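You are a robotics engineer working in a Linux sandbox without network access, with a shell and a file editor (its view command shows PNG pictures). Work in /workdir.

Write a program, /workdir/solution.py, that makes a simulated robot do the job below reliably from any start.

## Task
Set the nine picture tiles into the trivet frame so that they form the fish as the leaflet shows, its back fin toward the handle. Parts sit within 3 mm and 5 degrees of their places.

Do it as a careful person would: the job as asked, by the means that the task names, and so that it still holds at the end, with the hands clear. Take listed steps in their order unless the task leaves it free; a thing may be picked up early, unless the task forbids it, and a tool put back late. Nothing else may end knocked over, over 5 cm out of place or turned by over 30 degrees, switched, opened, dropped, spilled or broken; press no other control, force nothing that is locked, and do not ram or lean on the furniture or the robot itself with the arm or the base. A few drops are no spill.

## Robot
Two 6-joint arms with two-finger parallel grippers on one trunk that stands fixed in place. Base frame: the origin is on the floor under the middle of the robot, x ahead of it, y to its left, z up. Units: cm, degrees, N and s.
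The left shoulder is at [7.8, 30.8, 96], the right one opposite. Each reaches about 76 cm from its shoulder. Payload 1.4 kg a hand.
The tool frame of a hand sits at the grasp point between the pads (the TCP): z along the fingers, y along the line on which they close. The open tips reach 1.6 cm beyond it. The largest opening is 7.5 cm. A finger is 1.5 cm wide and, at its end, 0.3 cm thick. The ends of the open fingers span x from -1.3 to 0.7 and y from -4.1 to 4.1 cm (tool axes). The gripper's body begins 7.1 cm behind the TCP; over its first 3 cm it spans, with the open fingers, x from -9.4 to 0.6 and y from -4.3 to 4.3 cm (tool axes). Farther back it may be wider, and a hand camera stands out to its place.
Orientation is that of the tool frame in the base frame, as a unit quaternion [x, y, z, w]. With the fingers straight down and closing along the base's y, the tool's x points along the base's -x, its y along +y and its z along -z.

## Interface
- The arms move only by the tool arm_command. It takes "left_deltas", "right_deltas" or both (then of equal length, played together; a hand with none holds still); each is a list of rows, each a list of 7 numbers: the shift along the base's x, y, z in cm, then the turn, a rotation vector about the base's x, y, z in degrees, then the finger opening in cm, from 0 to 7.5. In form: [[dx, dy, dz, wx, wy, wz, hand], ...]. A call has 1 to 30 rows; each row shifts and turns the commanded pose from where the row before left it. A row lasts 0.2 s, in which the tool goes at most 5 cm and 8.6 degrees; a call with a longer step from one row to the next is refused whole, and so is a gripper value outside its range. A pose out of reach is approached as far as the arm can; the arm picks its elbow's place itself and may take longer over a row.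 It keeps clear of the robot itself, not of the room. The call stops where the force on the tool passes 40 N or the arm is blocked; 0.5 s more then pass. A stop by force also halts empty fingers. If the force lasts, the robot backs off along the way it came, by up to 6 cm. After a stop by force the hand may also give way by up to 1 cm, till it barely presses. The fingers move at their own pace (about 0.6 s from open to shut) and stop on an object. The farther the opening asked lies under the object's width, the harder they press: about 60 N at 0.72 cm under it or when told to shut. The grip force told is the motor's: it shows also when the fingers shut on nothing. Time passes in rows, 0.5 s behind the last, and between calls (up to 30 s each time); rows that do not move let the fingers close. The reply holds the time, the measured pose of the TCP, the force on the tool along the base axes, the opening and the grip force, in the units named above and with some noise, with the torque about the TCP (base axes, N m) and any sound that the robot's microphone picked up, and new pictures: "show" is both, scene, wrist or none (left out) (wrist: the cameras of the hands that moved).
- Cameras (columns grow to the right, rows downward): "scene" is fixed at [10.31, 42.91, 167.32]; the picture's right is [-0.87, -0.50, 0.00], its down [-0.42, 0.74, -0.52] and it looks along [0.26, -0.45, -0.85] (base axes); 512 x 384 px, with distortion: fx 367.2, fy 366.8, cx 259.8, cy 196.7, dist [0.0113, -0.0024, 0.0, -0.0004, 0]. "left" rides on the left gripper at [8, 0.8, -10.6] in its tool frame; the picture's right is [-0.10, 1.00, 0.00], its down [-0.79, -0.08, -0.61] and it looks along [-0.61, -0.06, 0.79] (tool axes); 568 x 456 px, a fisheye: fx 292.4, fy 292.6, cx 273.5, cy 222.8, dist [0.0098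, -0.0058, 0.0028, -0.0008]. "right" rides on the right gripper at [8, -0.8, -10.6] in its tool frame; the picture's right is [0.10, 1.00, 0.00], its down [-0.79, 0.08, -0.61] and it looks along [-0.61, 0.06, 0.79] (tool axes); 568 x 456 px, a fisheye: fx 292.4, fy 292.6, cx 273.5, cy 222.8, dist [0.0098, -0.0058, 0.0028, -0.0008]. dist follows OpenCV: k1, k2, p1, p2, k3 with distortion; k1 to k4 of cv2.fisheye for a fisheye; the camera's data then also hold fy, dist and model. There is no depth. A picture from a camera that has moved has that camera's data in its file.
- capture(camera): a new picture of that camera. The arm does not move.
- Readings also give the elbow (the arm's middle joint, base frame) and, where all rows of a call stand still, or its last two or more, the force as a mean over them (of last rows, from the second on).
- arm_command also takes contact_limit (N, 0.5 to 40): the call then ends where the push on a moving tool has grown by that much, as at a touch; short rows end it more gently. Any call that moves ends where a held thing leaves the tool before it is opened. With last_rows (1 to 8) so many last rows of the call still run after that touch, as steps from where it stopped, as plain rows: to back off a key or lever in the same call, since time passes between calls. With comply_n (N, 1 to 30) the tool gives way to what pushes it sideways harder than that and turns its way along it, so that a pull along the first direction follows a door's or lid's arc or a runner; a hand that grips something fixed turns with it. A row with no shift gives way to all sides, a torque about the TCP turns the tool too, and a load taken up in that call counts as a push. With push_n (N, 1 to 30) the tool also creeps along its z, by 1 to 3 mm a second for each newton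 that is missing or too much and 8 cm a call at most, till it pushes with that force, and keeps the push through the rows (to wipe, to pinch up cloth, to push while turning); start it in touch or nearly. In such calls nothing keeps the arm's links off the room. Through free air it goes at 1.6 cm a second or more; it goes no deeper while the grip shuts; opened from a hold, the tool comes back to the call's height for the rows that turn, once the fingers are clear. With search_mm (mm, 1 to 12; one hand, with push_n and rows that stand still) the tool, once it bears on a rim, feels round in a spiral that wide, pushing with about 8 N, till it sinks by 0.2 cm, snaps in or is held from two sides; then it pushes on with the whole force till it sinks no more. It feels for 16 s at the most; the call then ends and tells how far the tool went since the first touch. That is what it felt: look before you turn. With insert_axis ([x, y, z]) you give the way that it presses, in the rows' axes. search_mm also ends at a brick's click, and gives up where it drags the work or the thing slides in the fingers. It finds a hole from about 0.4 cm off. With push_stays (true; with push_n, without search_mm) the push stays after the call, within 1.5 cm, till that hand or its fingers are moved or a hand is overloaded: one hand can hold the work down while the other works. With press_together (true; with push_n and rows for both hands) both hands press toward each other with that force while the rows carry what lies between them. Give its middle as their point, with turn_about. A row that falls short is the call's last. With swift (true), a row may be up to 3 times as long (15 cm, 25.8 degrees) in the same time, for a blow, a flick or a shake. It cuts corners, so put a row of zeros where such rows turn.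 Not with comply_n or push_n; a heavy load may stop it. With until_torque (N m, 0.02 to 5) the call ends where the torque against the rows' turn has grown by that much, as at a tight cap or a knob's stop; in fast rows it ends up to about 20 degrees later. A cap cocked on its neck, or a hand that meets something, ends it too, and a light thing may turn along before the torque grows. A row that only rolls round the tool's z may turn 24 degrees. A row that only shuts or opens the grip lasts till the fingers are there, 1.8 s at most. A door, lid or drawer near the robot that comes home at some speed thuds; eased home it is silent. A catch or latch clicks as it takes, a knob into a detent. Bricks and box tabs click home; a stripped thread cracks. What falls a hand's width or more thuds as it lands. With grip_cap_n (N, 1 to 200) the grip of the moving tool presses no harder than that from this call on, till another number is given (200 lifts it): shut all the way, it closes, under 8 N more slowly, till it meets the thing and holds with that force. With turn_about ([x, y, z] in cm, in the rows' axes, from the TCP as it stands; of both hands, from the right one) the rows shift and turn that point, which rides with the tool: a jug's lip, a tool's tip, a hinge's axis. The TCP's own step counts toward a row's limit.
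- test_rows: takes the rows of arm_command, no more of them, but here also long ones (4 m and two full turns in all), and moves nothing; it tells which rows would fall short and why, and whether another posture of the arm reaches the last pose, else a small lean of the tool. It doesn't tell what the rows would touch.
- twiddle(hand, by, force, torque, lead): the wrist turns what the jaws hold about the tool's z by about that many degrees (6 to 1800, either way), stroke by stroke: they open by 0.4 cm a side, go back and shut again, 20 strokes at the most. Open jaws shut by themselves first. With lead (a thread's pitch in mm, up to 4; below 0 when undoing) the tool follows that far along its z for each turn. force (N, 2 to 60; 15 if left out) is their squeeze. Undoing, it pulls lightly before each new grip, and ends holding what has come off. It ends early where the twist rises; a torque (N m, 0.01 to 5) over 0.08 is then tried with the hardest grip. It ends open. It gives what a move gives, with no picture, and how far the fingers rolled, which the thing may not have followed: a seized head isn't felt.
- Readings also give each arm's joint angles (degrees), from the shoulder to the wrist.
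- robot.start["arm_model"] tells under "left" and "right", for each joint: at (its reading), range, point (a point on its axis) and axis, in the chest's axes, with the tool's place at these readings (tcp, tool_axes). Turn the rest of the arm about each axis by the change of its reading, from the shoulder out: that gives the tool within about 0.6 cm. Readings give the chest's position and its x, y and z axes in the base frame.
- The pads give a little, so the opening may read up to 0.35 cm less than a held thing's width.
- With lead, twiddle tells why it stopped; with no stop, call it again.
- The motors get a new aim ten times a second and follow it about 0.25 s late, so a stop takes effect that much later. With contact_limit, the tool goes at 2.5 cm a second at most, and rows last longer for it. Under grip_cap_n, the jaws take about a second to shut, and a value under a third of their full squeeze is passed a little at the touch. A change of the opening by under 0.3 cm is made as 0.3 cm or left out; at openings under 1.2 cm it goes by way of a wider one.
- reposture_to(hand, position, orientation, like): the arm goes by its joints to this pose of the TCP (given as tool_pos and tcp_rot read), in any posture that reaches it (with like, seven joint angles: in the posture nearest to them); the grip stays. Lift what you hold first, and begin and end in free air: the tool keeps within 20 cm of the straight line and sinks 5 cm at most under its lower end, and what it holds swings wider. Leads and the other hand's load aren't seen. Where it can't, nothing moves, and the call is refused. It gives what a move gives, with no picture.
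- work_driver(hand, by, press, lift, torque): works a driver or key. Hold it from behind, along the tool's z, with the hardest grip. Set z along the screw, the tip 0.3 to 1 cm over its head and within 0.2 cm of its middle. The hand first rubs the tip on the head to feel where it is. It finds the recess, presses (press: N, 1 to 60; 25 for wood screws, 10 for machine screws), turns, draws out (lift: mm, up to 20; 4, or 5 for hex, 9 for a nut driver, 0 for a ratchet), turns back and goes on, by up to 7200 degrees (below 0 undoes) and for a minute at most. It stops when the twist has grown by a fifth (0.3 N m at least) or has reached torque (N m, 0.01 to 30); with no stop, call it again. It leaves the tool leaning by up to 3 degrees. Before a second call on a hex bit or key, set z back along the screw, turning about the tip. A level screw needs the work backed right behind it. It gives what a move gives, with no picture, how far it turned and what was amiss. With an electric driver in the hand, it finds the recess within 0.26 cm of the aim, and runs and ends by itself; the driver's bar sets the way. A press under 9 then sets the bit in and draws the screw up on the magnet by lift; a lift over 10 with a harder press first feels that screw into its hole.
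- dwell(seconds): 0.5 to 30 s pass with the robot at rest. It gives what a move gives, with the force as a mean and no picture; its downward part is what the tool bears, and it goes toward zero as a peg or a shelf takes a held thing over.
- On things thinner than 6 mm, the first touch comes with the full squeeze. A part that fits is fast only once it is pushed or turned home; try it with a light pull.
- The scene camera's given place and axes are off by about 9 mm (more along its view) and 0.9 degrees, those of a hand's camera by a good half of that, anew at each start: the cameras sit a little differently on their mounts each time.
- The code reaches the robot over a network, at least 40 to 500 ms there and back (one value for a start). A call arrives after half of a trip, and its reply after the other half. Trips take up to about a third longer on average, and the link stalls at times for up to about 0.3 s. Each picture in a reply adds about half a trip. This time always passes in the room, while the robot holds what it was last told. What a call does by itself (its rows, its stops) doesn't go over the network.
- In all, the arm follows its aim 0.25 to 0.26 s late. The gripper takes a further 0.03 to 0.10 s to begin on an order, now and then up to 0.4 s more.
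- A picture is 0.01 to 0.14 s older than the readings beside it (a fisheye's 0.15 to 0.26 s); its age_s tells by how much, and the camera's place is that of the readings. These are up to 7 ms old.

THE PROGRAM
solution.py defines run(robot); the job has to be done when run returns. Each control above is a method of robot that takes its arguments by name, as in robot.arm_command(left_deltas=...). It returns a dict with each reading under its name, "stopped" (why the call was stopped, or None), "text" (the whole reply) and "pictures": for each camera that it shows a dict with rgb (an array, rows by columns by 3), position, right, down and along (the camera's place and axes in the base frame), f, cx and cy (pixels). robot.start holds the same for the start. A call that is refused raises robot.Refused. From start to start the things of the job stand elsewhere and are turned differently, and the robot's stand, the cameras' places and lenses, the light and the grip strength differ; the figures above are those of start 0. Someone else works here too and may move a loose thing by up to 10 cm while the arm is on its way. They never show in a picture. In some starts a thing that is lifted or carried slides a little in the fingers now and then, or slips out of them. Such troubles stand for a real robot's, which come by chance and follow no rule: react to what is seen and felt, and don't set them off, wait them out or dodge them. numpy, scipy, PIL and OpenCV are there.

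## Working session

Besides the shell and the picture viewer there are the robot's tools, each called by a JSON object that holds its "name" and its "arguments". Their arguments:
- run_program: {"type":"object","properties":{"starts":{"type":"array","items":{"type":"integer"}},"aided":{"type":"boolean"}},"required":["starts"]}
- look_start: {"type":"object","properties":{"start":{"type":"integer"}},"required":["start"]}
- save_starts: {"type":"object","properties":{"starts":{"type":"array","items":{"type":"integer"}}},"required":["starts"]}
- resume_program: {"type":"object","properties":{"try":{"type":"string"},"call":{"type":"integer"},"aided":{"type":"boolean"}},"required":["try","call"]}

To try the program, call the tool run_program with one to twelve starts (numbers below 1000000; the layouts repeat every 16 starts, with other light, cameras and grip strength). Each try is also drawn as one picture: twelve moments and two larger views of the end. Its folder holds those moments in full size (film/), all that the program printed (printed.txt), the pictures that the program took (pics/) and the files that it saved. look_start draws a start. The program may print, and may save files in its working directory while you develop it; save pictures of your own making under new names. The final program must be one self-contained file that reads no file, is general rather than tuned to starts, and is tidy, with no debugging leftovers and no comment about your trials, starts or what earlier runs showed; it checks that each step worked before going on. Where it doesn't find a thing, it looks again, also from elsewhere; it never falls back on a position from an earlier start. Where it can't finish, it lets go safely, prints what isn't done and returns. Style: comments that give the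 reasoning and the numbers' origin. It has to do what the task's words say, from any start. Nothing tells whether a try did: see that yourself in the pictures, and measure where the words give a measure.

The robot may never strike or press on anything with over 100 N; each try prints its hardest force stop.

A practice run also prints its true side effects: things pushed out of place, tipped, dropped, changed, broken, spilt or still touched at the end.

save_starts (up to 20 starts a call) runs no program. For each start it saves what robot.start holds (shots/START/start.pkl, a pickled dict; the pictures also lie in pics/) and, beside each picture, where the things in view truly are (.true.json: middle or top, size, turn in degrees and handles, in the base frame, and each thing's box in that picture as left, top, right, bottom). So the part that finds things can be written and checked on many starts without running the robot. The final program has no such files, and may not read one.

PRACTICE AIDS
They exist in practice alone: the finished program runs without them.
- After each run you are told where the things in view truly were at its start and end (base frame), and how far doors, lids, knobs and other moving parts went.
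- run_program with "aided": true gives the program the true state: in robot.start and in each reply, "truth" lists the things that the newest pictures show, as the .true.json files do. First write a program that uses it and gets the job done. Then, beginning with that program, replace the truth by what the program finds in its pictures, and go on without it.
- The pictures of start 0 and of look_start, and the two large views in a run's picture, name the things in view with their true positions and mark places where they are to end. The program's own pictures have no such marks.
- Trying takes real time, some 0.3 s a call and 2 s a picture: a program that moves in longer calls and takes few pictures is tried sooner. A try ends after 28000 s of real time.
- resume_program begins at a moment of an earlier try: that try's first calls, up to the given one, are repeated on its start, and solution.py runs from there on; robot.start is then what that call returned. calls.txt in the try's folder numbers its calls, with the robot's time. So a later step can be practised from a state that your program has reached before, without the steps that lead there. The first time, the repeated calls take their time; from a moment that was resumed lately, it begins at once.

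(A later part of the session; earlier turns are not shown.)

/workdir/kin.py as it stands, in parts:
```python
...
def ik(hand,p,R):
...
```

```bash
cd /workdir; cat > an1.py <<'E'
import pickle,numpy as np,cv2
from kin import *
np.set_printoptions(suppress=True,linewidth=200,precision=2)
L=pickle.load(open('runs/004_start1/log.pkl','rb'))
for i,r in enumerate(L):
    h=r['hand']; p,R=r['cmd']
    qc=ik(h,p,R)[0]; qm=ik(h,r[h+'_tool_pos'],Rot.from_quat(r[h+'_tcp_rot']).as_matrix())[0]
    if (r['tag']=='fr' and i%2==0) or i<22: print(i,r['tag'],p,'err',np.array(r[h+'_tool_pos'])-p,'dq',qm-qc,r[h+'_ft_force'])
ims=[r['pictures'][r['hand']]['rgb'][:300,100:480,::-1] for r in L if r['pictures'] and r['tag'] not in('','frame')]
print(len(ims))
while len(ims)%6: ims.append(ims[0]*0)
cv2.imwrite('v/a.png',cv2.resize(np.vstack([np.hstack(ims[i:i+6]) for i in range(0,len(ims),6)]),None,fx=.7,fy=.7,interpolation=cv2.INTER_AREA))
E
python3 an1.py
```

```text
0  [ 28. -40.  96.] err [-0.08  0.1   0.21] dq [ 0.17 -0.41 -0.07  0.33 -0.07 -0.17] [0.5, 0.5, 1.1]
1  [30. 15. 92.] err [-0.1  -0.06 -0.12] dq [ 0.24  0.35 -0.09  0.2   0.14  0.35] [0.3, -1.0, 0.1]
2 frame [41. -3. 80.] err [0.14 0.02 0.28] dq [-0.15 -0.72  0.73 -0.56 -0.13 -0.27] [-2.1, 2.2, -0.2]
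3 frame [44.06 -0.43 84.  ] err [-0.11  0.06 -0.44] dq [ 0.04  0.76 -0.41  0.32  0.06 -0.19] [1.5, -0.7, -0.4]
4 yellow [52.65 14.98 80.  ] err [ 0.18 -0.02  0.38] dq [-0.07 -0.42 -0.07 -0.06 -0.15 -0.02] [-2.2, 0.1, 0.4]
5  [47.7 21.2 85. ] err [-0.09 -0.11 -0.28] dq [ 0.1   0.34  0.1  -0.1  -0.07  0.44] [3.5, 0.2, 0.3]
6 blue [51.2 21.2 80. ] err [ 0.07 -0.15  0.25] dq [ 0.11 -0.37  0.09 -0.08 -0.05  0.45] [-1.2, 1.5, 0.6]
7 blue [49.45 18.17 80.  ] err [-0.13  0.15 -0.34] dq [-0.17  0.58 -0.22  0.23 -0.    0.5 ] [1.9, -0.9, 0.1]
8 blue [49.95 23.88 80.  ] err [-0.12 -0.03 -0.25] dq [ 0.12  0.59 -0.47  0.5   0.18  0.02] [2.7, 0.8, -1.2]
9  [47.7 21.2 85. ] err [ 0.    0.19 -0.31] dq [-0.29  0.44 -0.02 -0.08 -0.06  0.17] [0.4, -1.2, -0.5]
10  [35.1 20.4 85. ] err [-0.02  0.19 -0.13] dq [-0.37  0.38 -0.13  0.19 -0.12 -0.25] [1.5, 0.8, -0.7]
11 orange [38.6 20.4 80. ] err [-0.17  0.04  0.08] dq [-0.09 -0.25  0.26  0.18 -0.17  0.14] [-1.1, -0.2, 0.3]
12 orange [36.85 17.37 80.  ] err [-0.05  0.2  -0.23] dq [-0.29  0.47 -0.07  0.06  0.03  0.28] [3.1, -1.7, -0.6]
13 orange [37.35 23.08 80.  ] err [-0.02 -0.01 -0.13] dq [-0.03  0.53 -0.41  0.33 -0.14 -0.23] [1.2, -0.2, -0.3]
14 orange [37.1 20.4 80. ] err [0.16 0.16 0.08] dq [-0.38 -0.41  0.31 -0.45 -0.07  0.09] [-1.5, 0.8, -0.1]
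15  [35.1 20.4 85. ] err [0.22 0.12 0.02] dq [-0.45  0.36 -0.56  0.24 -0.25 -0.11] [1.4, 0.3, 0.1]
16  [33.1 10.7 85. ] err [0.08 0.1  0.03] dq [-0.43 -0.36  0.45 -0.49 -0.43 -0.08] [-0.5, -0.2, 0.0]
17 red [36.6 10.7 80. ] err [-0.2   0.04  0.12] dq [-0.11 -0.35  0.37  0.17 -0.37  0.35] [-0.9, 0.3, -0.5]
18 red [34.85  7.67 80.  ] err [ 0.18  0.16 -0.01] dq [-0.44  0.18 -0.28  0.2  -0.13  0.07] [0.3, -0.2, 0.5]
19 red [35.35 13.38 80.  ] err [ 0.04  0.13 -0.18] dq [-0.22  0.62 -0.46  0.33 -0.02 -0.42] [0.7, -0.6, -0.5]
20 red [35.1 10.7 80. ] err [0.29 0.24 0.05] dq [-0.41 -0.21  0.04 -0.23  0.37  0.12] [-0.1, 0.8, 0.3]
21  [33.1 10.7 85. ] err [ 0.06  0.21 -0.18] dq [-0.46  0.39 -0.05  0.06 -0.24 -0.23] [0.7, 0.3, 0.2]
56 fr [45.1  5.  84. ] err [0.24 0.16 0.16] dq [-0.37 -0.4   0.35 -0.47 -0.23 -0.37] [-2.7, 1.4, -0.3]
58 fr [45.3  5.  84. ] err [0.28 0.07 0.18] dq [-0.29 -0.27  0.04 -0.39 -0.17 -0.18] [-1.1, 0.6, -0.8]
60 fr [45.5  5.  84. ] err [0.26 0.02 0.17] dq [-0.23 -0.24 -0.   -0.38 -0.17 -0.12] [-0.7, 0.8, -1.3]
62 fr [45.7  5.  84. ] err [ 0.26 -0.01  0.17] dq [-0.26 -0.1  -0.24 -0.23 -0.33 -0.03] [-2.3, 1.4, -0.2]
64 fr [45.7  5.  84. ] err [ 0.26 -0.01  0.17] dq [-0.26 -0.1  -0.24 -0.23 -0.33 -0.03] [-1.7, 0.9, -0.6]
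66 fr [45.5  5.  84. ] err [-0.03  0.18 -0.23] dq [-0.24  0.24  0.15  0.01 -0.23 -0.13] [1.0, -1.4, -0.3]
68 fr [45.3  5.  84. ] err [-0.07  0.25 -0.32] dq [-0.3   0.42  0.05  0.19 -0.24 -0.18] [1.7, -1.4, 0.0]
70 fr [45.1  5.  84. ] err [ 0.    0.28 -0.35] dq [-0.36  0.63 -0.28  0.31 -0.24 -0.36] [2.7, -1.6, 0.3]
72 fr [44.9  5.  84. ] err [ 0.09  0.31 -0.36] dq [-0.44  0.88 -0.73  0.51 -0.24 -0.44] [0.8, -1.0, 0.2]
74 fr [44.7  5.  84. ] err [-0.01  0.34 -0.36] dq [-0.42  0.45  0.08  0.12 -0.24 -0.31] [2.1, -1.1, 1.2]
76 fr [44.7  5.  84. ] err [-0.05  0.35 -0.4 ] dq [-0.42  0.49  0.12  0.14 -0.3  -0.42] [2.2, -0.7, 0.6]
78 fr [44.9  5.  84. ] err [0.17 0.15 0.05] dq [-0.3  -0.1   0.05 -0.17 -0.14 -0.19] [-2.2, 0.0, -0.1]
80 fr [45.   5.1 84. ] err [0.23 0.05 0.24] dq [-0.26 -0.25 -0.13 -0.15 -0.23 -0.15] [0.2, 0.0, 0.0]
82 fr [45.   5.3 84. ] err [ 0.11  0.04 -0.02] dq [-0.21  0.25 -0.4   0.14 -0.26  0.02] [0.9, -0.5, 0.3]
84 fr [45.   5.5 84. ] err [-0.1  -0.01 -0.26] dq [-0.03  0.37 -0.02  0.05 -0.23  0.2 ] [2.1, -1.4, -0.9]
86 fr [45.   5.7 84. ] err [-0.07  0.02 -0.25] dq [-0.06  0.66 -0.57  0.47 -0.18  0.17] [3.1, -1.4, 0.1]
88 fr [45.   5.7 84. ] err [-0.11  0.06 -0.3 ] dq [-0.08  0.46 -0.1   0.19 -0.18  0.15] [1.4, -1.5, 0.1]
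90 fr [45.   5.5 84. ] err [-0.08  0.19 -0.27] dq [-0.24  0.06  0.58 -0.24 -0.22 -0.01] [-0.4, -0.1, -0.5]
92 fr [45.   5.3 84. ] err [0.18 0.14 0.03] dq [-0.3  -0.27  0.41 -0.51 -0.19 -0.3 ] [-1.2, 0.8, 0.3]
94 fr [45.   5.1 84. ] err [0.29 0.18 0.16] dq [-0.44 -0.1  -0.22 -0.11 -0.29 -0.44] [-1.4, 0.8, 0.3]
96 fr [45.   4.9 84. ] err [0.25 0.22 0.14] dq [-0.42 -0.22  0.07 -0.21 -0.19 -0.42] [-1.3, 2.0, 0.1]
98 fr [45.   4.7 84. ] err [0.28 0.22 0.16] dq [-0.47 -0.22  0.02 -0.23 -0.28 -0.47] [-2.0, 0.4, -0.1]
100 fr [45.   4.7 84. ] err [0.31 0.09 0.17] dq [-0.35 -0.04 -0.37 -0.12 -0.23 -0.23] [0.2, 0.5, 0.7]
102 fr [45.   4.9 84. ] err [ 0.11  0.1  -0.12] dq [-0.27  0.34 -0.33  0.08 -0.31 -0.16] [0.3, -0.1, -0.5]
104 fr [45.   5.  84.1] err [ 0.02  0.1  -0.3 ] dq [-0.22  0.3   0.17 -0.23 -0.27  0.01] [1.5, -0.1, -0.4]
106 fr [45.   5.  84.3] err [ 0.13  0.06 -0.17] dq [-0.24  0.3  -0.17 -0.15 -0.26 -0.01] [-0.8, 1.0, -0.8]
108 fr [45.   5.  84.5] err [ 0.12  0.07 -0.36] dq [-0.24  0.27  0.32 -0.61 -0.26 -0.01] [-0.5, -0.7, -0.3]
110 fr [45.   5.  84.7] err [ 0.09  0.08 -0.34] dq [-0.22  0.41  0.04 -0.3  -0.21  0.01] [0.1, 0.7, -1.5]
112 fr [45.   5.  84.7] err [ 0.09  0.1  -0.3 ] dq [-0.26  0.54 -0.28 -0.01 -0.27 -0.03] [0.8, -0.7, -0.1]
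114 fr [45.   5.  84.5] err [ 0.07  0.09 -0.14] dq [-0.24  0.47 -0.52  0.29 -0.27 -0.01] [0.8, -0.3, 0.8]
116 fr [45.   5.  84.3] err [ 0.    0.13 -0.15] dq [-0.2   0.24 -0.05  0.11 -0.17  0.03] [1.4, -1.1, 0.2]
118 fr [45.   5.  84.1] err [ 0.04  0.1  -0.06] dq [-0.23  0.33 -0.43  0.34 -0.27 -0.  ] [1.4, -0.4, 0.2]
120 fr [45.   5.  83.9] err [-0.08  0.2  -0.17] dq [-0.21  0.1   0.29  0.07 -0.13  0.02] [0.4, 0.7, -0.5]
122 fr [45.   5.  83.7] err [ 0.04  0.13 -0.  ] dq [-0.26  0.25 -0.42  0.41 -0.27 -0.03] [1.6, -1.1, 0.6]
124 fr [45.   5.  83.7] err [ 0.04  0.16 -0.13] dq [-0.29  0.22 -0.07  0.09 -0.27 -0.06] [1.0, -1.6, -0.6]
126 fr [45.   5.  83.9] err [ 0.05  0.12 -0.24] dq [-0.24  0.19  0.22 -0.27 -0.21 -0.01] [-1.4, 1.3, -0.5]
28
```

View /workdir/v/a.png

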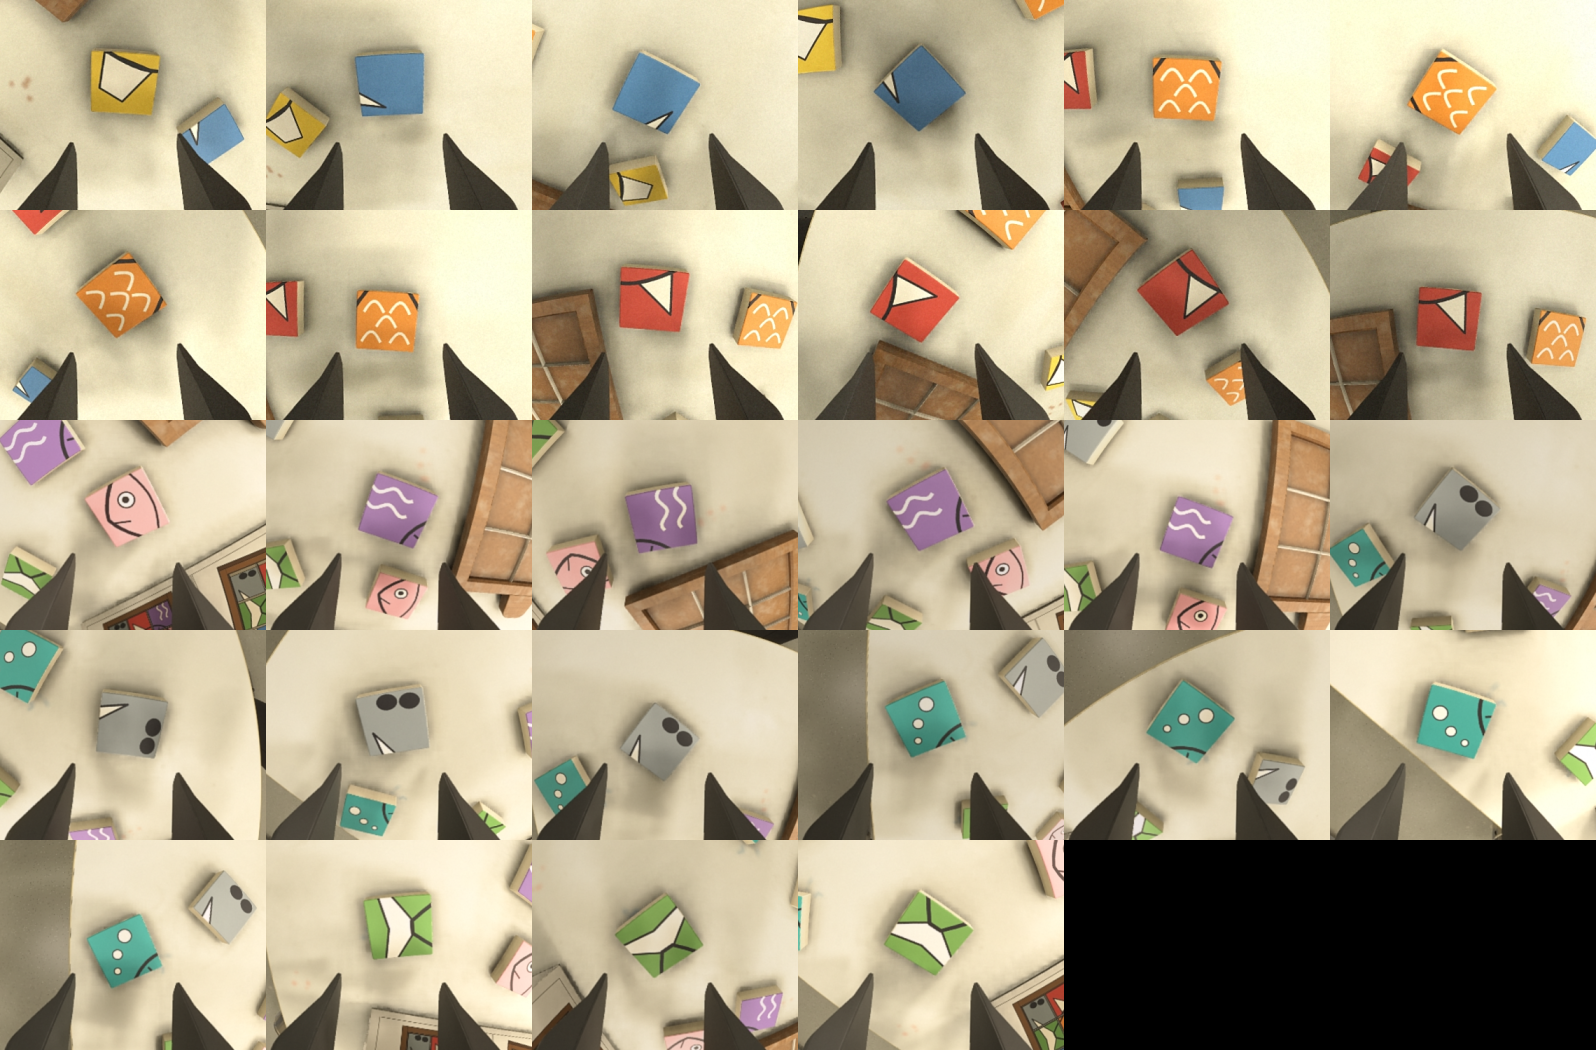

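```bash
cd /workdir; cat > an1.py <<'E'
import pickle,numpy as np,cv2
from kin import *
np.set_printoptions(suppress=True,linewidth=200,precision=2)
L=pickle.load(open('runs/004_start1/log.pkl','rb'))
for i,r in enumerate(L):
    h=r['hand']; p,R=r['cmd']
    qc=ik(h,p,R)[0]; qm=np.array(r[h+'_joint angles'])[[0,1,3,4,5,6]]
    if r['tag']=='fr' and i<82: print(i,p,np.array(r[h+'_tool_pos']),qc,qm,r['t'])
E
python3 an1.py
```

```text
55 [45.  5. 84.] [45.36  5.14 84.26] [29.97 59.9  46.52 73.58 90.   29.97] [29.5 60.1 45.6 73.7 89.7 29.6] 145.4
56 [45.1  5.  84. ] [45.34  5.16 84.16] [29.92 60.25 45.85 73.9  90.   29.92] [29.5 60.2 45.6 73.7 89.7 29.5] 146.4
57 [45.2  5.  84. ] [45.53  5.11 84.17] [29.86 60.61 45.17 74.22 90.   29.86] [29.5 60.7 44.7 74.  89.7 29.5] 147.4
58 [45.3  5.  84. ] [45.58  5.07 84.18] [29.8  60.97 44.47 74.56 90.   29.8 ] [29.5 60.9 44.1 74.3 89.7 29.5] 148.4
59 [45.4  5.  84. ] [45.67  5.03 84.2 ] [29.74 61.34 43.76 74.9  90.   29.74] [29.4 61.4 43.3 74.7 89.7 29.5] 149.4
60 [45.5  5.  84. ] [45.76  5.02 84.17] [29.69 61.72 43.03 75.25 90.   29.69] [29.4 61.8 42.6 75.1 89.7 29.5] 150.4
61 [45.6  5.  84. ] [45.83  4.98 84.15] [29.63 62.11 42.28 75.61 90.   29.63] [29.4 62.1 41.9 75.4 89.7 29.5] 151.4
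62 [45.7  5.  84. ] [45.96  4.99 84.17] [29.58 62.51 41.51 75.98 90.   29.58] [29.3 62.6 40.9 75.9 89.7 29.5] 152.3
63 [45.8  5.  84. ] [45.96  4.99 84.17] [29.52 62.92 40.71 76.36 90.   29.52] [29.3 62.6 40.9 75.9 89.7 29.5] 153.3
64 [45.7  5.  84. ] [45.96  4.99 84.17] [29.58 62.51 41.51 75.98 90.   29.58] [29.3 62.6 40.9 75.9 89.7 29.5] 154.3
65 [45.6  5.  84. ] [45.75  5.05 83.95] [29.63 62.11 42.28 75.61 90.   29.63] [29.4 62.6 41.6 75.7 89.7 29.5] 155.3
66 [45.5  5.  84. ] [45.47  5.18 83.77] [29.69 61.72 43.03 75.25 90.   29.69] [29.4 62.3 42.7 75.5 89.7 29.5] 156.3
67 [45.4  5.  84. ] [45.37  5.13 83.76] [29.74 61.34 43.76 74.9  90.   29.74] [29.5 62.1 43.  75.3 89.7 29.5] 157.3
68 [45.3  5.  84. ] [45.23  5.25 83.68] [29.8  60.97 44.47 74.56 90.   29.8 ] [29.5 61.6 44.1 74.9 89.7 29.5] 158.3
69 [45.2  5.  84. ] [45.22  5.24 83.67] [29.86 60.61 45.17 74.22 90.   29.86] [29.5 61.6 44.1 74.9 89.7 29.5] 159.3
70 [45.1  5.  84. ] [45.1   5.28 83.65] [29.92 60.25 45.85 73.9  90.   29.92] [29.5 61.1 45.2 74.4 89.7 29.6] 160.2
71 [45.  5. 84.] [44.99  5.31 83.64] [29.97 59.9  46.52 73.58 90.   29.97] [29.5 60.6 46.1 73.9 89.7 29.6] 161.2
72 [44.9  5.  84. ] [44.99  5.31 83.64] [30.03 59.55 47.18 73.27 90.   30.03] [29.5 60.6 46.1 73.9 89.7 29.6] 162.2
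73 [44.8  5.  84. ] [44.84  5.31 83.64] [30.09 59.22 47.82 72.96 90.   30.09] [29.6 60.1 47.2 73.4 89.7 29.7] 163.2
74 [44.7  5.  84. ] [44.69  5.34 83.64] [30.14 58.88 48.45 72.67 90.   30.14] [29.7 59.6 48.1 73.  89.7 29.7] 164.2
75 [44.6  5.  84. ] [44.66  5.35 83.6 ] [30.2  58.56 49.07 72.37 90.   30.2 ] [29.7 59.6 48.3 72.8 89.7 29.8] 165.2
76 [44.7  5.  84. ] [44.65  5.35 83.6 ] [30.14 58.88 48.45 72.67 90.   30.14] [29.7 59.6 48.3 72.8 89.7 29.8] 166.2
77 [44.8  5.  84. ] [44.74  5.32 83.68] [30.09 59.22 47.82 72.96 90.   30.09] [29.7 59.6 48.1 72.9 89.7 29.7] 167.2
78 [44.9  5.  84. ] [45.07  5.15 84.05] [30.03 59.55 47.18 73.27 90.   30.03] [29.7 59.6 47.  73.1 89.7 29.7] 168.2
79 [45.  5. 84.] [45.22  5.12 84.22] [29.97 59.9  46.52 73.58 90.   29.97] [29.6 59.8 46.4 73.4 89.7 29.7] 169.1
80 [45.   5.1 84. ] [45.23  5.15 84.24] [29.87 59.7  46.9  73.4  90.   29.87] [29.6 59.7 46.4 73.4 89.7 29.7] 170.1
81 [45.   5.2 84. ] [45.09  5.3  83.99] [29.77 59.5  47.27 73.22 90.   29.77] [29.5 59.7 47.  73.2 89.7 29.7] 171.1
```

```bash
cd /workdir; cat > an2.py <<'E'
import pickle,numpy as np,cv2
L=pickle.load(open('runs/004_start1/log.pkl','rb'))
im=lambda i:L[i]['pictures'][L[i]['hand']]['rgb'][:,:,::-1]
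a=cv2.resize(im(17)[60:190,200:350],None,fx=5,fy=5,interpolation=cv2.INTER_NEAREST)
b=cv2.resize(im(2)[60:190,200:350],None,fx=5,fy=5,interpolation=cv2.INTER_NEAREST)
c=cv2.resize(im(3)[20:150,120:420],None,fx=5,fy=5,interpolation=cv2.INTER_CUBIC)
cv2.imwrite('v/a.png',np.vstack([np.hstack([a,b]),c]))
print([(i,r['tag']) for i,r in enumerate(L) if r['pictures']])
E
python3 an2.py
```

```text
[(0, ''), (1, ''), (2, 'frame'), (3, 'frame'), (4, 'yellow'), (6, 'blue'), (7, 'blue'), (8, 'blue'), (11, 'orange'), (12, 'orange'), (13, 'orange'), (14, 'orange'), (17, 'red'), (18, 'red'), (19, 'red'), (20, 'red'), (23, 'frame'), (24, 'frame'), (25, 'frame'), (26, 'frame'), (27, 'frame'), (28, 'frame'), (30, 'pink'), (32, 'purple'), (33, 'purple'), (34, 'purple'), (35, 'purple'), (38, 'grey'), (39, 'grey'), (40, 'grey'), (41, 'grey'), (44, 'teal'), (45, 'teal'), (46, 'teal'), (47, 'teal'), (50, 'green'), (51, 'green'), (52, 'green')]
```

View /workdir/v/a.png

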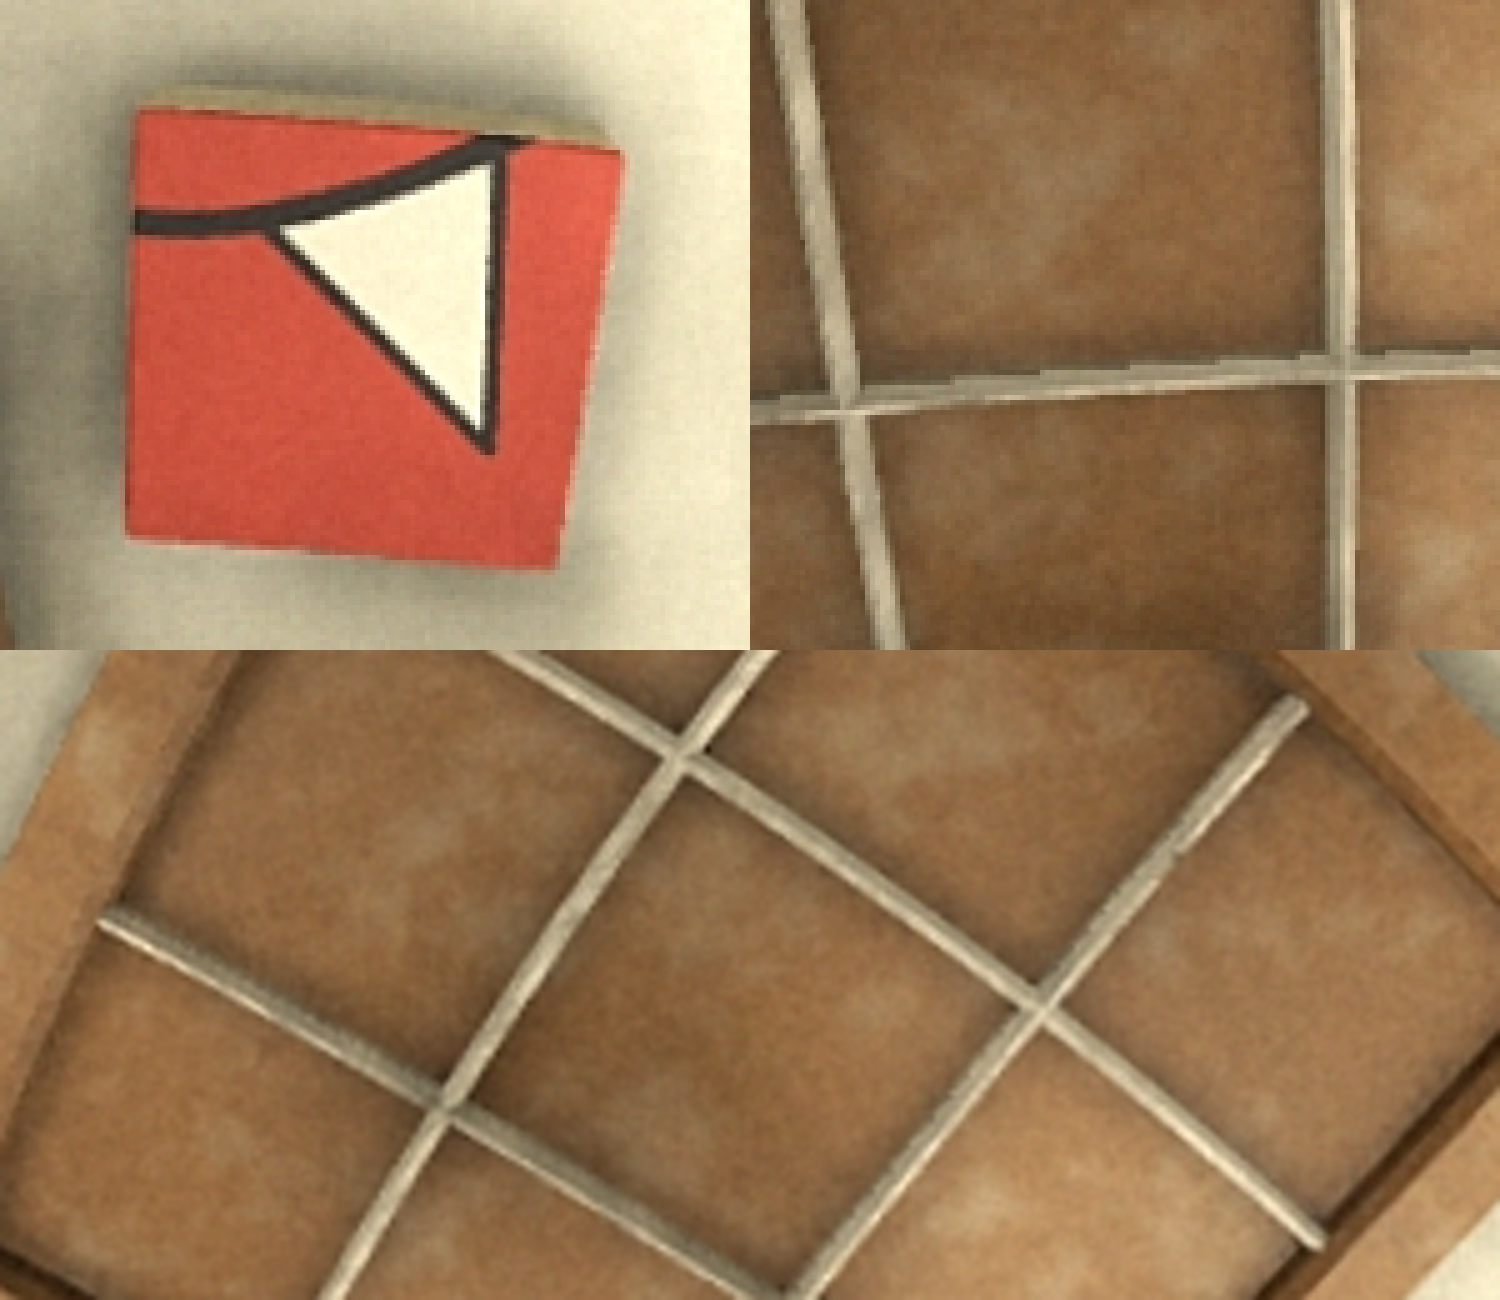

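```bash
cd /workdir; cat > geo.py <<'E'
import numpy as np, cv2
from scipy.spatial.transform import Rotation as Rot
def pose(R=np.eye(3),p=(0,0,0)):
    T=np.eye(4); T[:3,:3]=R; T[:3,3]=p; return T
def flat(x,y,z,yaw):
    return pose(Rot.from_euler('z',yaw,degrees=True).as_matrix(),(x,y,z))
def apply(T,P): return np.asarray(P)@T[:3,:3].T+T[:3,3]
inv=np.linalg.inv
def twist(v): return pose(Rot.from_rotvec(v[3:]).as_matrix(),v[:3])
class View:
    def __init__(s,pic):
        s.rgb=pic['rgb'].astype(np.float32)
        R=Rot.from_matrix(np.column_stack([pic['right'],pic['down'],pic['along']])).as_matrix()
        s.T=pose(R,pic['position']); s.f=np.array([pic['f'],pic['fy']]); s.c=np.array([pic['cx'],pic['cy']])
        s.k=np.array(pic['dist']); s.fish=pic['model']=='fisheye'
    def project(s,P):
        r=np.hypot(P[...,0],P[...,1])+1e-9
        if s.fish:
            t=np.arctan2(r,P[...,2]); t2=t*t
            d=t*(1+t2*(s.k[0]+t2*(s.k[1]+t2*(s.k[2]+t2*s.k[3]))))
        else:
            t=r/np.maximum(P[...,2],1e-3); d=t*(1+t*t*(s.k[0]+t*t*s.k[1]))
        return P[...,:2]*(d/r)[...,None]*s.f+s.c
    def rays(s,uv):
        m=(np.asarray(uv,float)-s.c)/s.f; d=np.linalg.norm(m,axis=-1)+1e-12; t=d.copy()
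        for _ in range(6):
            t2=t*t; t=d/(1+t2*(s.k[0]+t2*(s.k[1]+t2*(s.k[2]+t2*s.k[3]))))
        return np.concatenate([m*(np.sin(t)/d)[...,None],np.cos(t)[...,None]],-1)
    def sample(s,uv,img=None,mode=cv2.INTER_LINEAR):
        from scipy.ndimage import map_coordinates as mc
        img=s.rgb if img is None else img
        return np.stack([mc(img[...,c],[uv[...,1],uv[...,0]],order=1 if mode==cv2.INTER_LINEAR else 3) for c in range(3)],-1)
    def rectify(s,T,half,z,ppc,mode=cv2.INTER_LINEAR):
        n=int(round(2*half*ppc)); a=half-(np.arange(n)+.5)/ppc
        X,Y=np.meshgrid(a,a,indexing='ij')
        return s.sample(s.project(apply(T,np.stack([X,Y,np.full_like(X,z)],-1))),mode=mode)
E
cat > an3.py <<'E'
import pickle
from geo import *
from scipy.optimize import least_squares
np.set_printoptions(suppress=True,linewidth=200,precision=2)
L=pickle.load(open('runs/004_start1/log.pkl','rb')); L3=pickle.load(open('runs/003_start1/log.pkl','rb'))
V=[View(L[i]['pictures'][L[i]['hand']]) for i in (2,3,23,24,25,26,27,28)]+[View(L3[i]['pictures']['left']) for i in (1,2,3,4,11,12,13,15)]
F=flat(41,-3,75,0)
ims=[v.rectify(inv(v.T)@F,14,1.7,12) for v in V]
for im in ims:
    cv2.rectangle(im,(int(4.95*12),)*2,(int(23.05*12),)*2,(0,0,255),1)
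cv2.imwrite('v/a.png',np.vstack([np.hstack(ims[i:i+4]) for i in range(0,16,4)])[:,:,::-1])
E
python3 an3.py
```

```text
[ WARN:0@11.283] global loadsave.cpp:1063 imwrite_ Unsupported depth image for selected encoder is fallbacked to CV_8U.
```

View /workdir/v/a.png

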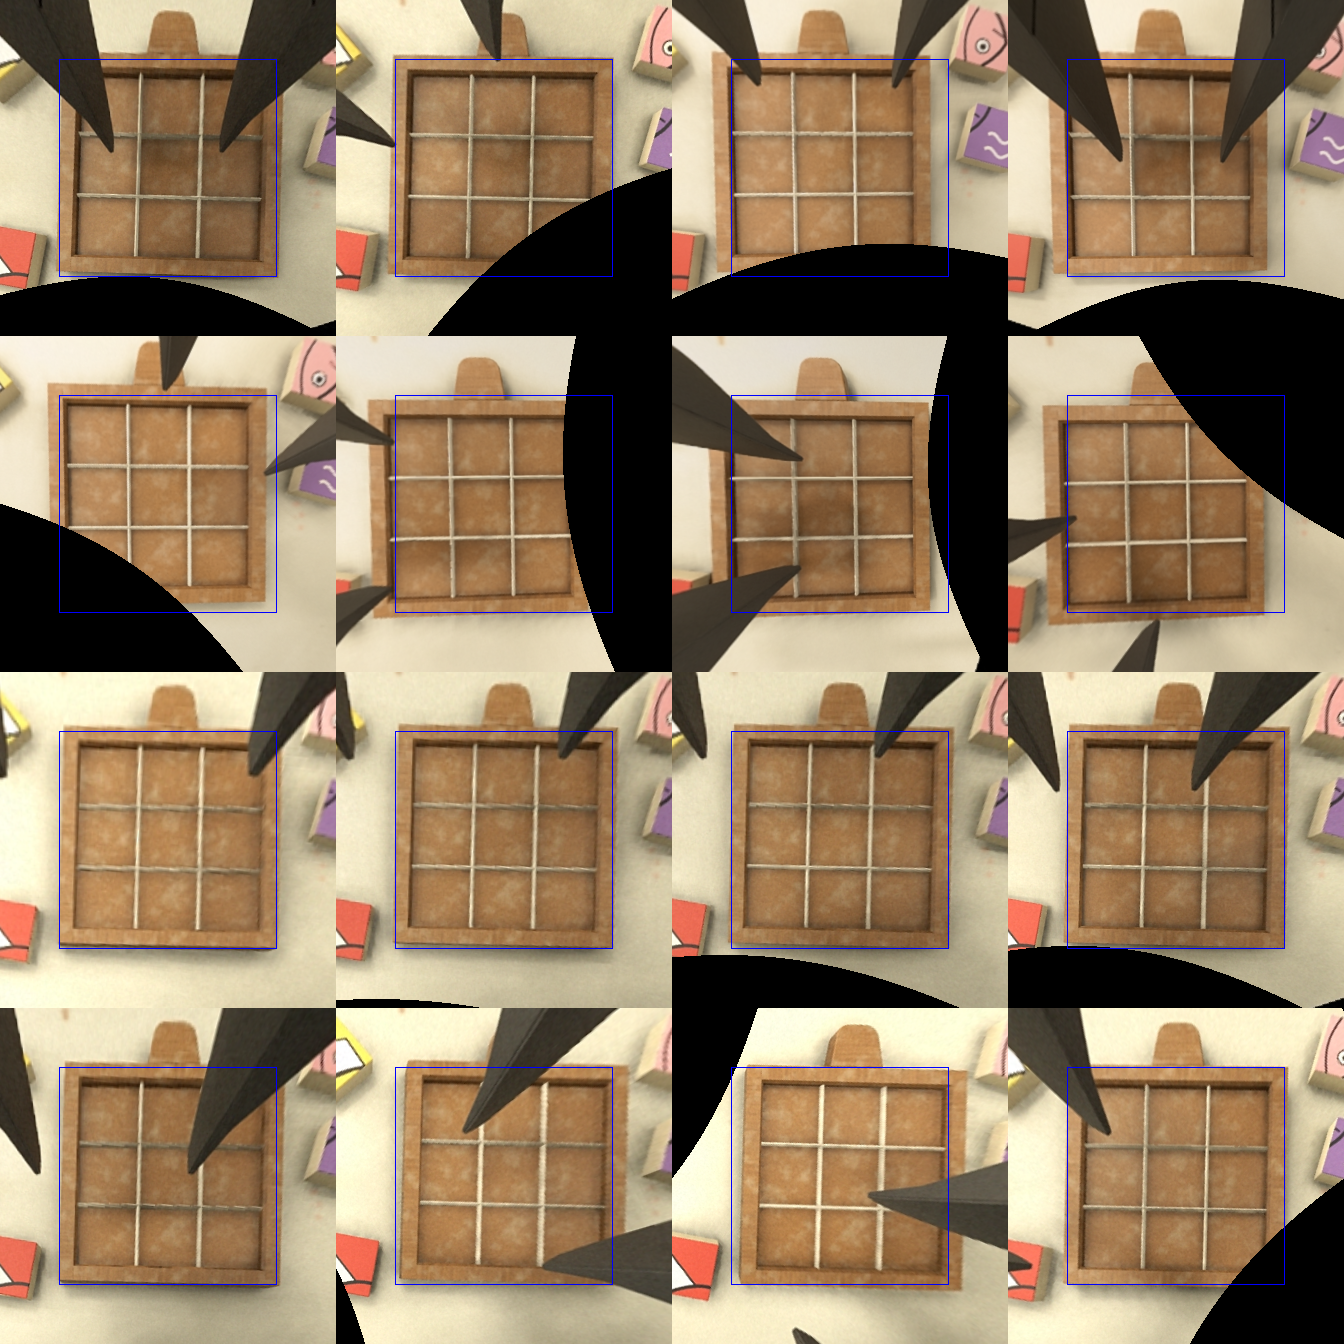

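```bash
cd /workdir; cat > an3.py <<'E'
import pickle
from geo import *
from scipy.optimize import least_squares
from scipy.ndimage import gaussian_filter1d as g1
np.set_printoptions(suppress=True,linewidth=200,precision=3)
L=pickle.load(open('runs/004_start1/log.pkl','rb')); L3=pickle.load(open('runs/003_start1/log.pkl','rb'))
V=[View(L[i]['pictures'][L[i]['hand']]) for i in (2,3,23,24,25,26,27,28)]+[View(L3[i]['pictures']['left']) for i in (1,2,3,4,5,11,12,13,15)]
F=flat(41,-3,75,0)
def wood(c): return (c[...,0]-c[...,2])/(c.sum(-1)+30)
def feats(T,G):
    pitch,zf,hw,hr,zt,zb=G
    cam=inv(T)[:3,3]; out=[]
    t=np.arange(-8.4,8.41,.4)
    for k in range(4):
        R=flat(0,0,0,90*k); c=apply(inv(R),cam)
        tt=t[abs(t)>3] if k==0 else t
        P=np.stack([tt*0+9.05,tt,tt*0+(zb if c[0]>9.05 else zt)],1)
        out.append((apply(R,P),np.tile(R[:3,1],(len(P),1)),np.tile(R[:3,0],(len(P),1)),np.zeros(len(P))))
        tt=t[(abs(abs(t)-2.6)>.7)&(abs(t)<6.8)]
        for sg in (-1,1):
            cand=np.array([[pitch/2+sg*hw,zf],[pitch/2,zf+hr]])
            ang=(cand[:,0]-c[0])/(c[2]-cand[:,1])
            x,z=cand[np.argmax(ang*sg)]
            P=np.stack([tt*0+x,tt,tt*0+z],1)
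            out.append((apply(R,P),np.tile(R[:3,1],(len(P),1)),np.tile(-sg*R[:3,0],(len(P),1)),np.ones(len(P))))
    return [np.concatenate(a) for a in zip(*out)]
def measure(v,T,G,rng):
    P,D,N,K=feats(T,G)
    uv=v.project(apply(T,P)); t=v.project(apply(T,P+.01*D))-uv; t/=np.linalg.norm(t,axis=1)[:,None]
    n=np.stack([-t[:,1],t[:,0]],1); n*=np.sign(((v.project(apply(T,P+.01*N))-uv)*n).sum(1))[:,None]
    s=np.arange(-rng-2,rng+2.01,.25)
    c=np.mean([v.sample(uv[:,None]+s[None,:,None]*n[:,None]+o*t[:,None]) for o in(-2,-1,0,1,2)],0)
    f=c[...,2]
    d=g1(f,2.5,axis=1,order=1); d[:,:8]=0; d[:,-8:]=0
    i=d.argmax(1); a=np.arange(len(i)); i=np.clip(i,1,len(s)-2)
    off=s[i]+.25*.5*(d[a,i-1]-d[a,i+1])/(d[a,i-1]-2*d[a,i]+d[a,i+1]-1e-9)
    ok=(d[a,i]>1.5)&(c[a,np.maximum(i-8,0),0]>1.25*c[a,np.maximum(i-8,0),2])&(c[a,np.maximum(i-8,0),0]>70)&(abs(off)<rng-.3)
    return uv+off[:,None]*n,n,ok,K
G=np.array([5.3,.7,.15,.2,1.7,0]); Ts=[]
for v in V:
    T=inv(v.T)@F
    w=(wood(v.rectify(T,15,1.5,4))>.2).astype(np.float32)
    ring=np.zeros((88,88),np.float32)-1; ring[8:80,8:80]=1; ring[14:74,14:74]=0
    r=cv2.matchTemplate(w-.5,ring,cv2.TM_CCORR); i,j=np.unravel_index(r.argmax(),r.shape)
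    T=T@flat(-(i-16)/4,-(j-16)/4,0,0)
    for rng in (14,10,7,5,3,3):
        m,n,ok,K=measure(v,T,G,rng); P=feats(T,G)[0]
        x=least_squares(lambda x:np.r_[((v.project(apply(T@twist(x),P))-m)*n).sum(1)[ok],x[3:]*10],np.zeros(6),loss='cauchy',f_scale=rng/4).x
        T=T@twist(x)
    Ts.append(T)
for it in range(3):
    M=[measure(v,T,G,2.5) for v,T in zip(V,Ts)]
    def res(x):
        g=np.r_[x[:4],1.7,x[4]]
        return np.concatenate([((v.project(apply(T@twist(x[5+6*i:11+6*i]),feats(T,g)[0]))-m)*n).sum(1)[ok] for i,(v,T,(m,n,ok,K)) in enumerate(zip(V,Ts,M))])
    from scipy.sparse import lil_matrix
    S=lil_matrix((sum(m[2].sum() for m in M),5+6*len(V))); S[:,:5]=1; a=0
    for i,m in enumerate(M): S[a:a+m[2].sum(),5+6*i:11+6*i]=1; a+=m[2].sum()
    r=least_squares(res,np.r_[G[:4],G[5],np.zeros(6*len(V))],loss='cauchy',f_scale=.4,jac_sparsity=S,x_scale='jac',max_nfev=40)
    G=np.r_[r.x[:4],1.7,r.x[4]]; Ts=[T@twist(r.x[5+6*i:11+6*i]) for i,T in enumerate(Ts)]
    print(G,np.median(abs(r.fun)),len(r.fun))
for v,T in zip(V,Ts):
    E=F@inv(T)@inv(v.T)
    print('cam err pos',(F@inv(T))[:3,3]-v.T[:3,3],'rot',Rot.from_matrix(E[:3,:3]).as_rotvec(degrees=True))
pickle.dump((V,Ts),open('v/fr.pkl','wb'))
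ims=[np.nanmedian([np.where((a:=v.rectify(T,13.5,z,30)).max(-1,keepdims=True)>75,a,np.nan) for v,T in zip(V,Ts)],0) for z in (1.7,G[1])]
cv2.imwrite('v/a.png',np.nan_to_num(np.hstack(ims))[:,:,::-1].astype(np.uint8))
for im in ims:
    p=np.nanmean(im[380:430],0).sum(-1); d=g1(p,1.5,order=1); from scipy.signal import find_peaks
    print([(round(13.5-(k+.5)/30,2),round(d[k])) for k in find_peaks(abs(d),height=3)[0]])
E
time python3 an3.py 2>&1 | grep -v Warn
```

```text
[ 5.277  0.934  0.153  0.393  1.7   -0.262] 0.19861595551142194 4892
[ 5.23   1.126  0.152  0.361  1.7   -0.222] 0.18856887518465165 5087
[5.198 1.243 0.152 0.338 1.7   0.08 ] 0.17481132049065748 5219
cam err pos [-0.352 -0.302 -0.325] rot [ 0.704 -0.387  1.672]
cam err pos [-0.102 -0.629 -0.372] rot [ 0.816 -0.293  1.342]
cam err pos [-0.165 -0.613  0.309] rot [-2.009  1.097 -0.733]
cam err pos [-0.136 -0.554  0.332] rot [-2.307  1.089 -0.652]
cam err pos [-0.29   0.021  0.013] rot [-2.182  1.226 -0.409]
cam err pos [ 0.505 -1.101  0.441] rot [-2.576  0.647 -0.749]
cam err pos [ 0.59  -0.885  0.503] rot [-2.528  0.916 -0.483]
cam err pos [ 1.07  -0.865  0.202] rot [-2.565  0.98  -0.822]
cam err pos [-0.908 -0.967 -0.344] rot [ 1.132 -0.876  1.56 ]
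cam err pos [-0.76  -0.802 -0.288] rot [ 1.098 -0.61   1.559]
cam err pos [-0.572 -0.68  -0.212] rot [ 1.09  -0.282  1.516]
cam err pos [-0.542 -0.516 -0.201] rot [ 0.813 -0.296  1.495]
cam err pos [-0.425 -0.358 -0.246] rot [ 0.859 -0.302  1.658]
cam err pos [-0.453 -0.509 -0.261] rot [ 0.966 -0.441  1.693]
cam err pos [-0.809  0.292 -0.341] rot [ 0.438 -0.63   1.749]
cam err pos [-0.383  0.945 -0.17 ] rot [ 0.274 -0.337  1.746]
cam err pos [ 0.043 -0.539 -0.352] rot [ 0.763 -0.229  1.401]
[(np.float64(9.78), -3), (np.float64(9.05), -31), (np.float64(7.85), -38), (np.float64(7.45), 16), (np.float64(7.25), 10), (np.float64(6.98), 4), (np.float64(3.38), -4), (np.float64(2.75), 38), (np.float64(2.48), -35), (np.float64(-2.35), 35), (np.float64(-2.62), -39), (np.float64(-7.22), -7), (np.float64(-7.55), 14), (np.float64(-7.85), 6), (np.float64(-9.05), 15), (np.float64(-11.92), -6)]
[(np.float64(9.88), -3), (np.float64(9.78), -3), (np.float64(9.58), -4), (np.float64(9.22), -20), (np.float64(7.98), -37), (np.float64(7.48), 17), (np.float64(3.35), -5), (np.float64(2.98), -3), (np.float64(2.75), 47), (np.float64(2.48), -40), (np.float64(2.22), 4), (np.float64(-2.45), 49), (np.float64(-2.75), -44), (np.float64(-3.05), 4), (np.float64(-4.25), 4), (np.float64(-7.25), -5), (np.float64(-7.45), -7), (np.float64(-7.78), 11), (np.float64(-9.38), 13), (np.float64(-12.25), -3)]
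real	1m40.627s
user	0m59.979s
sys	0m40.477s
```

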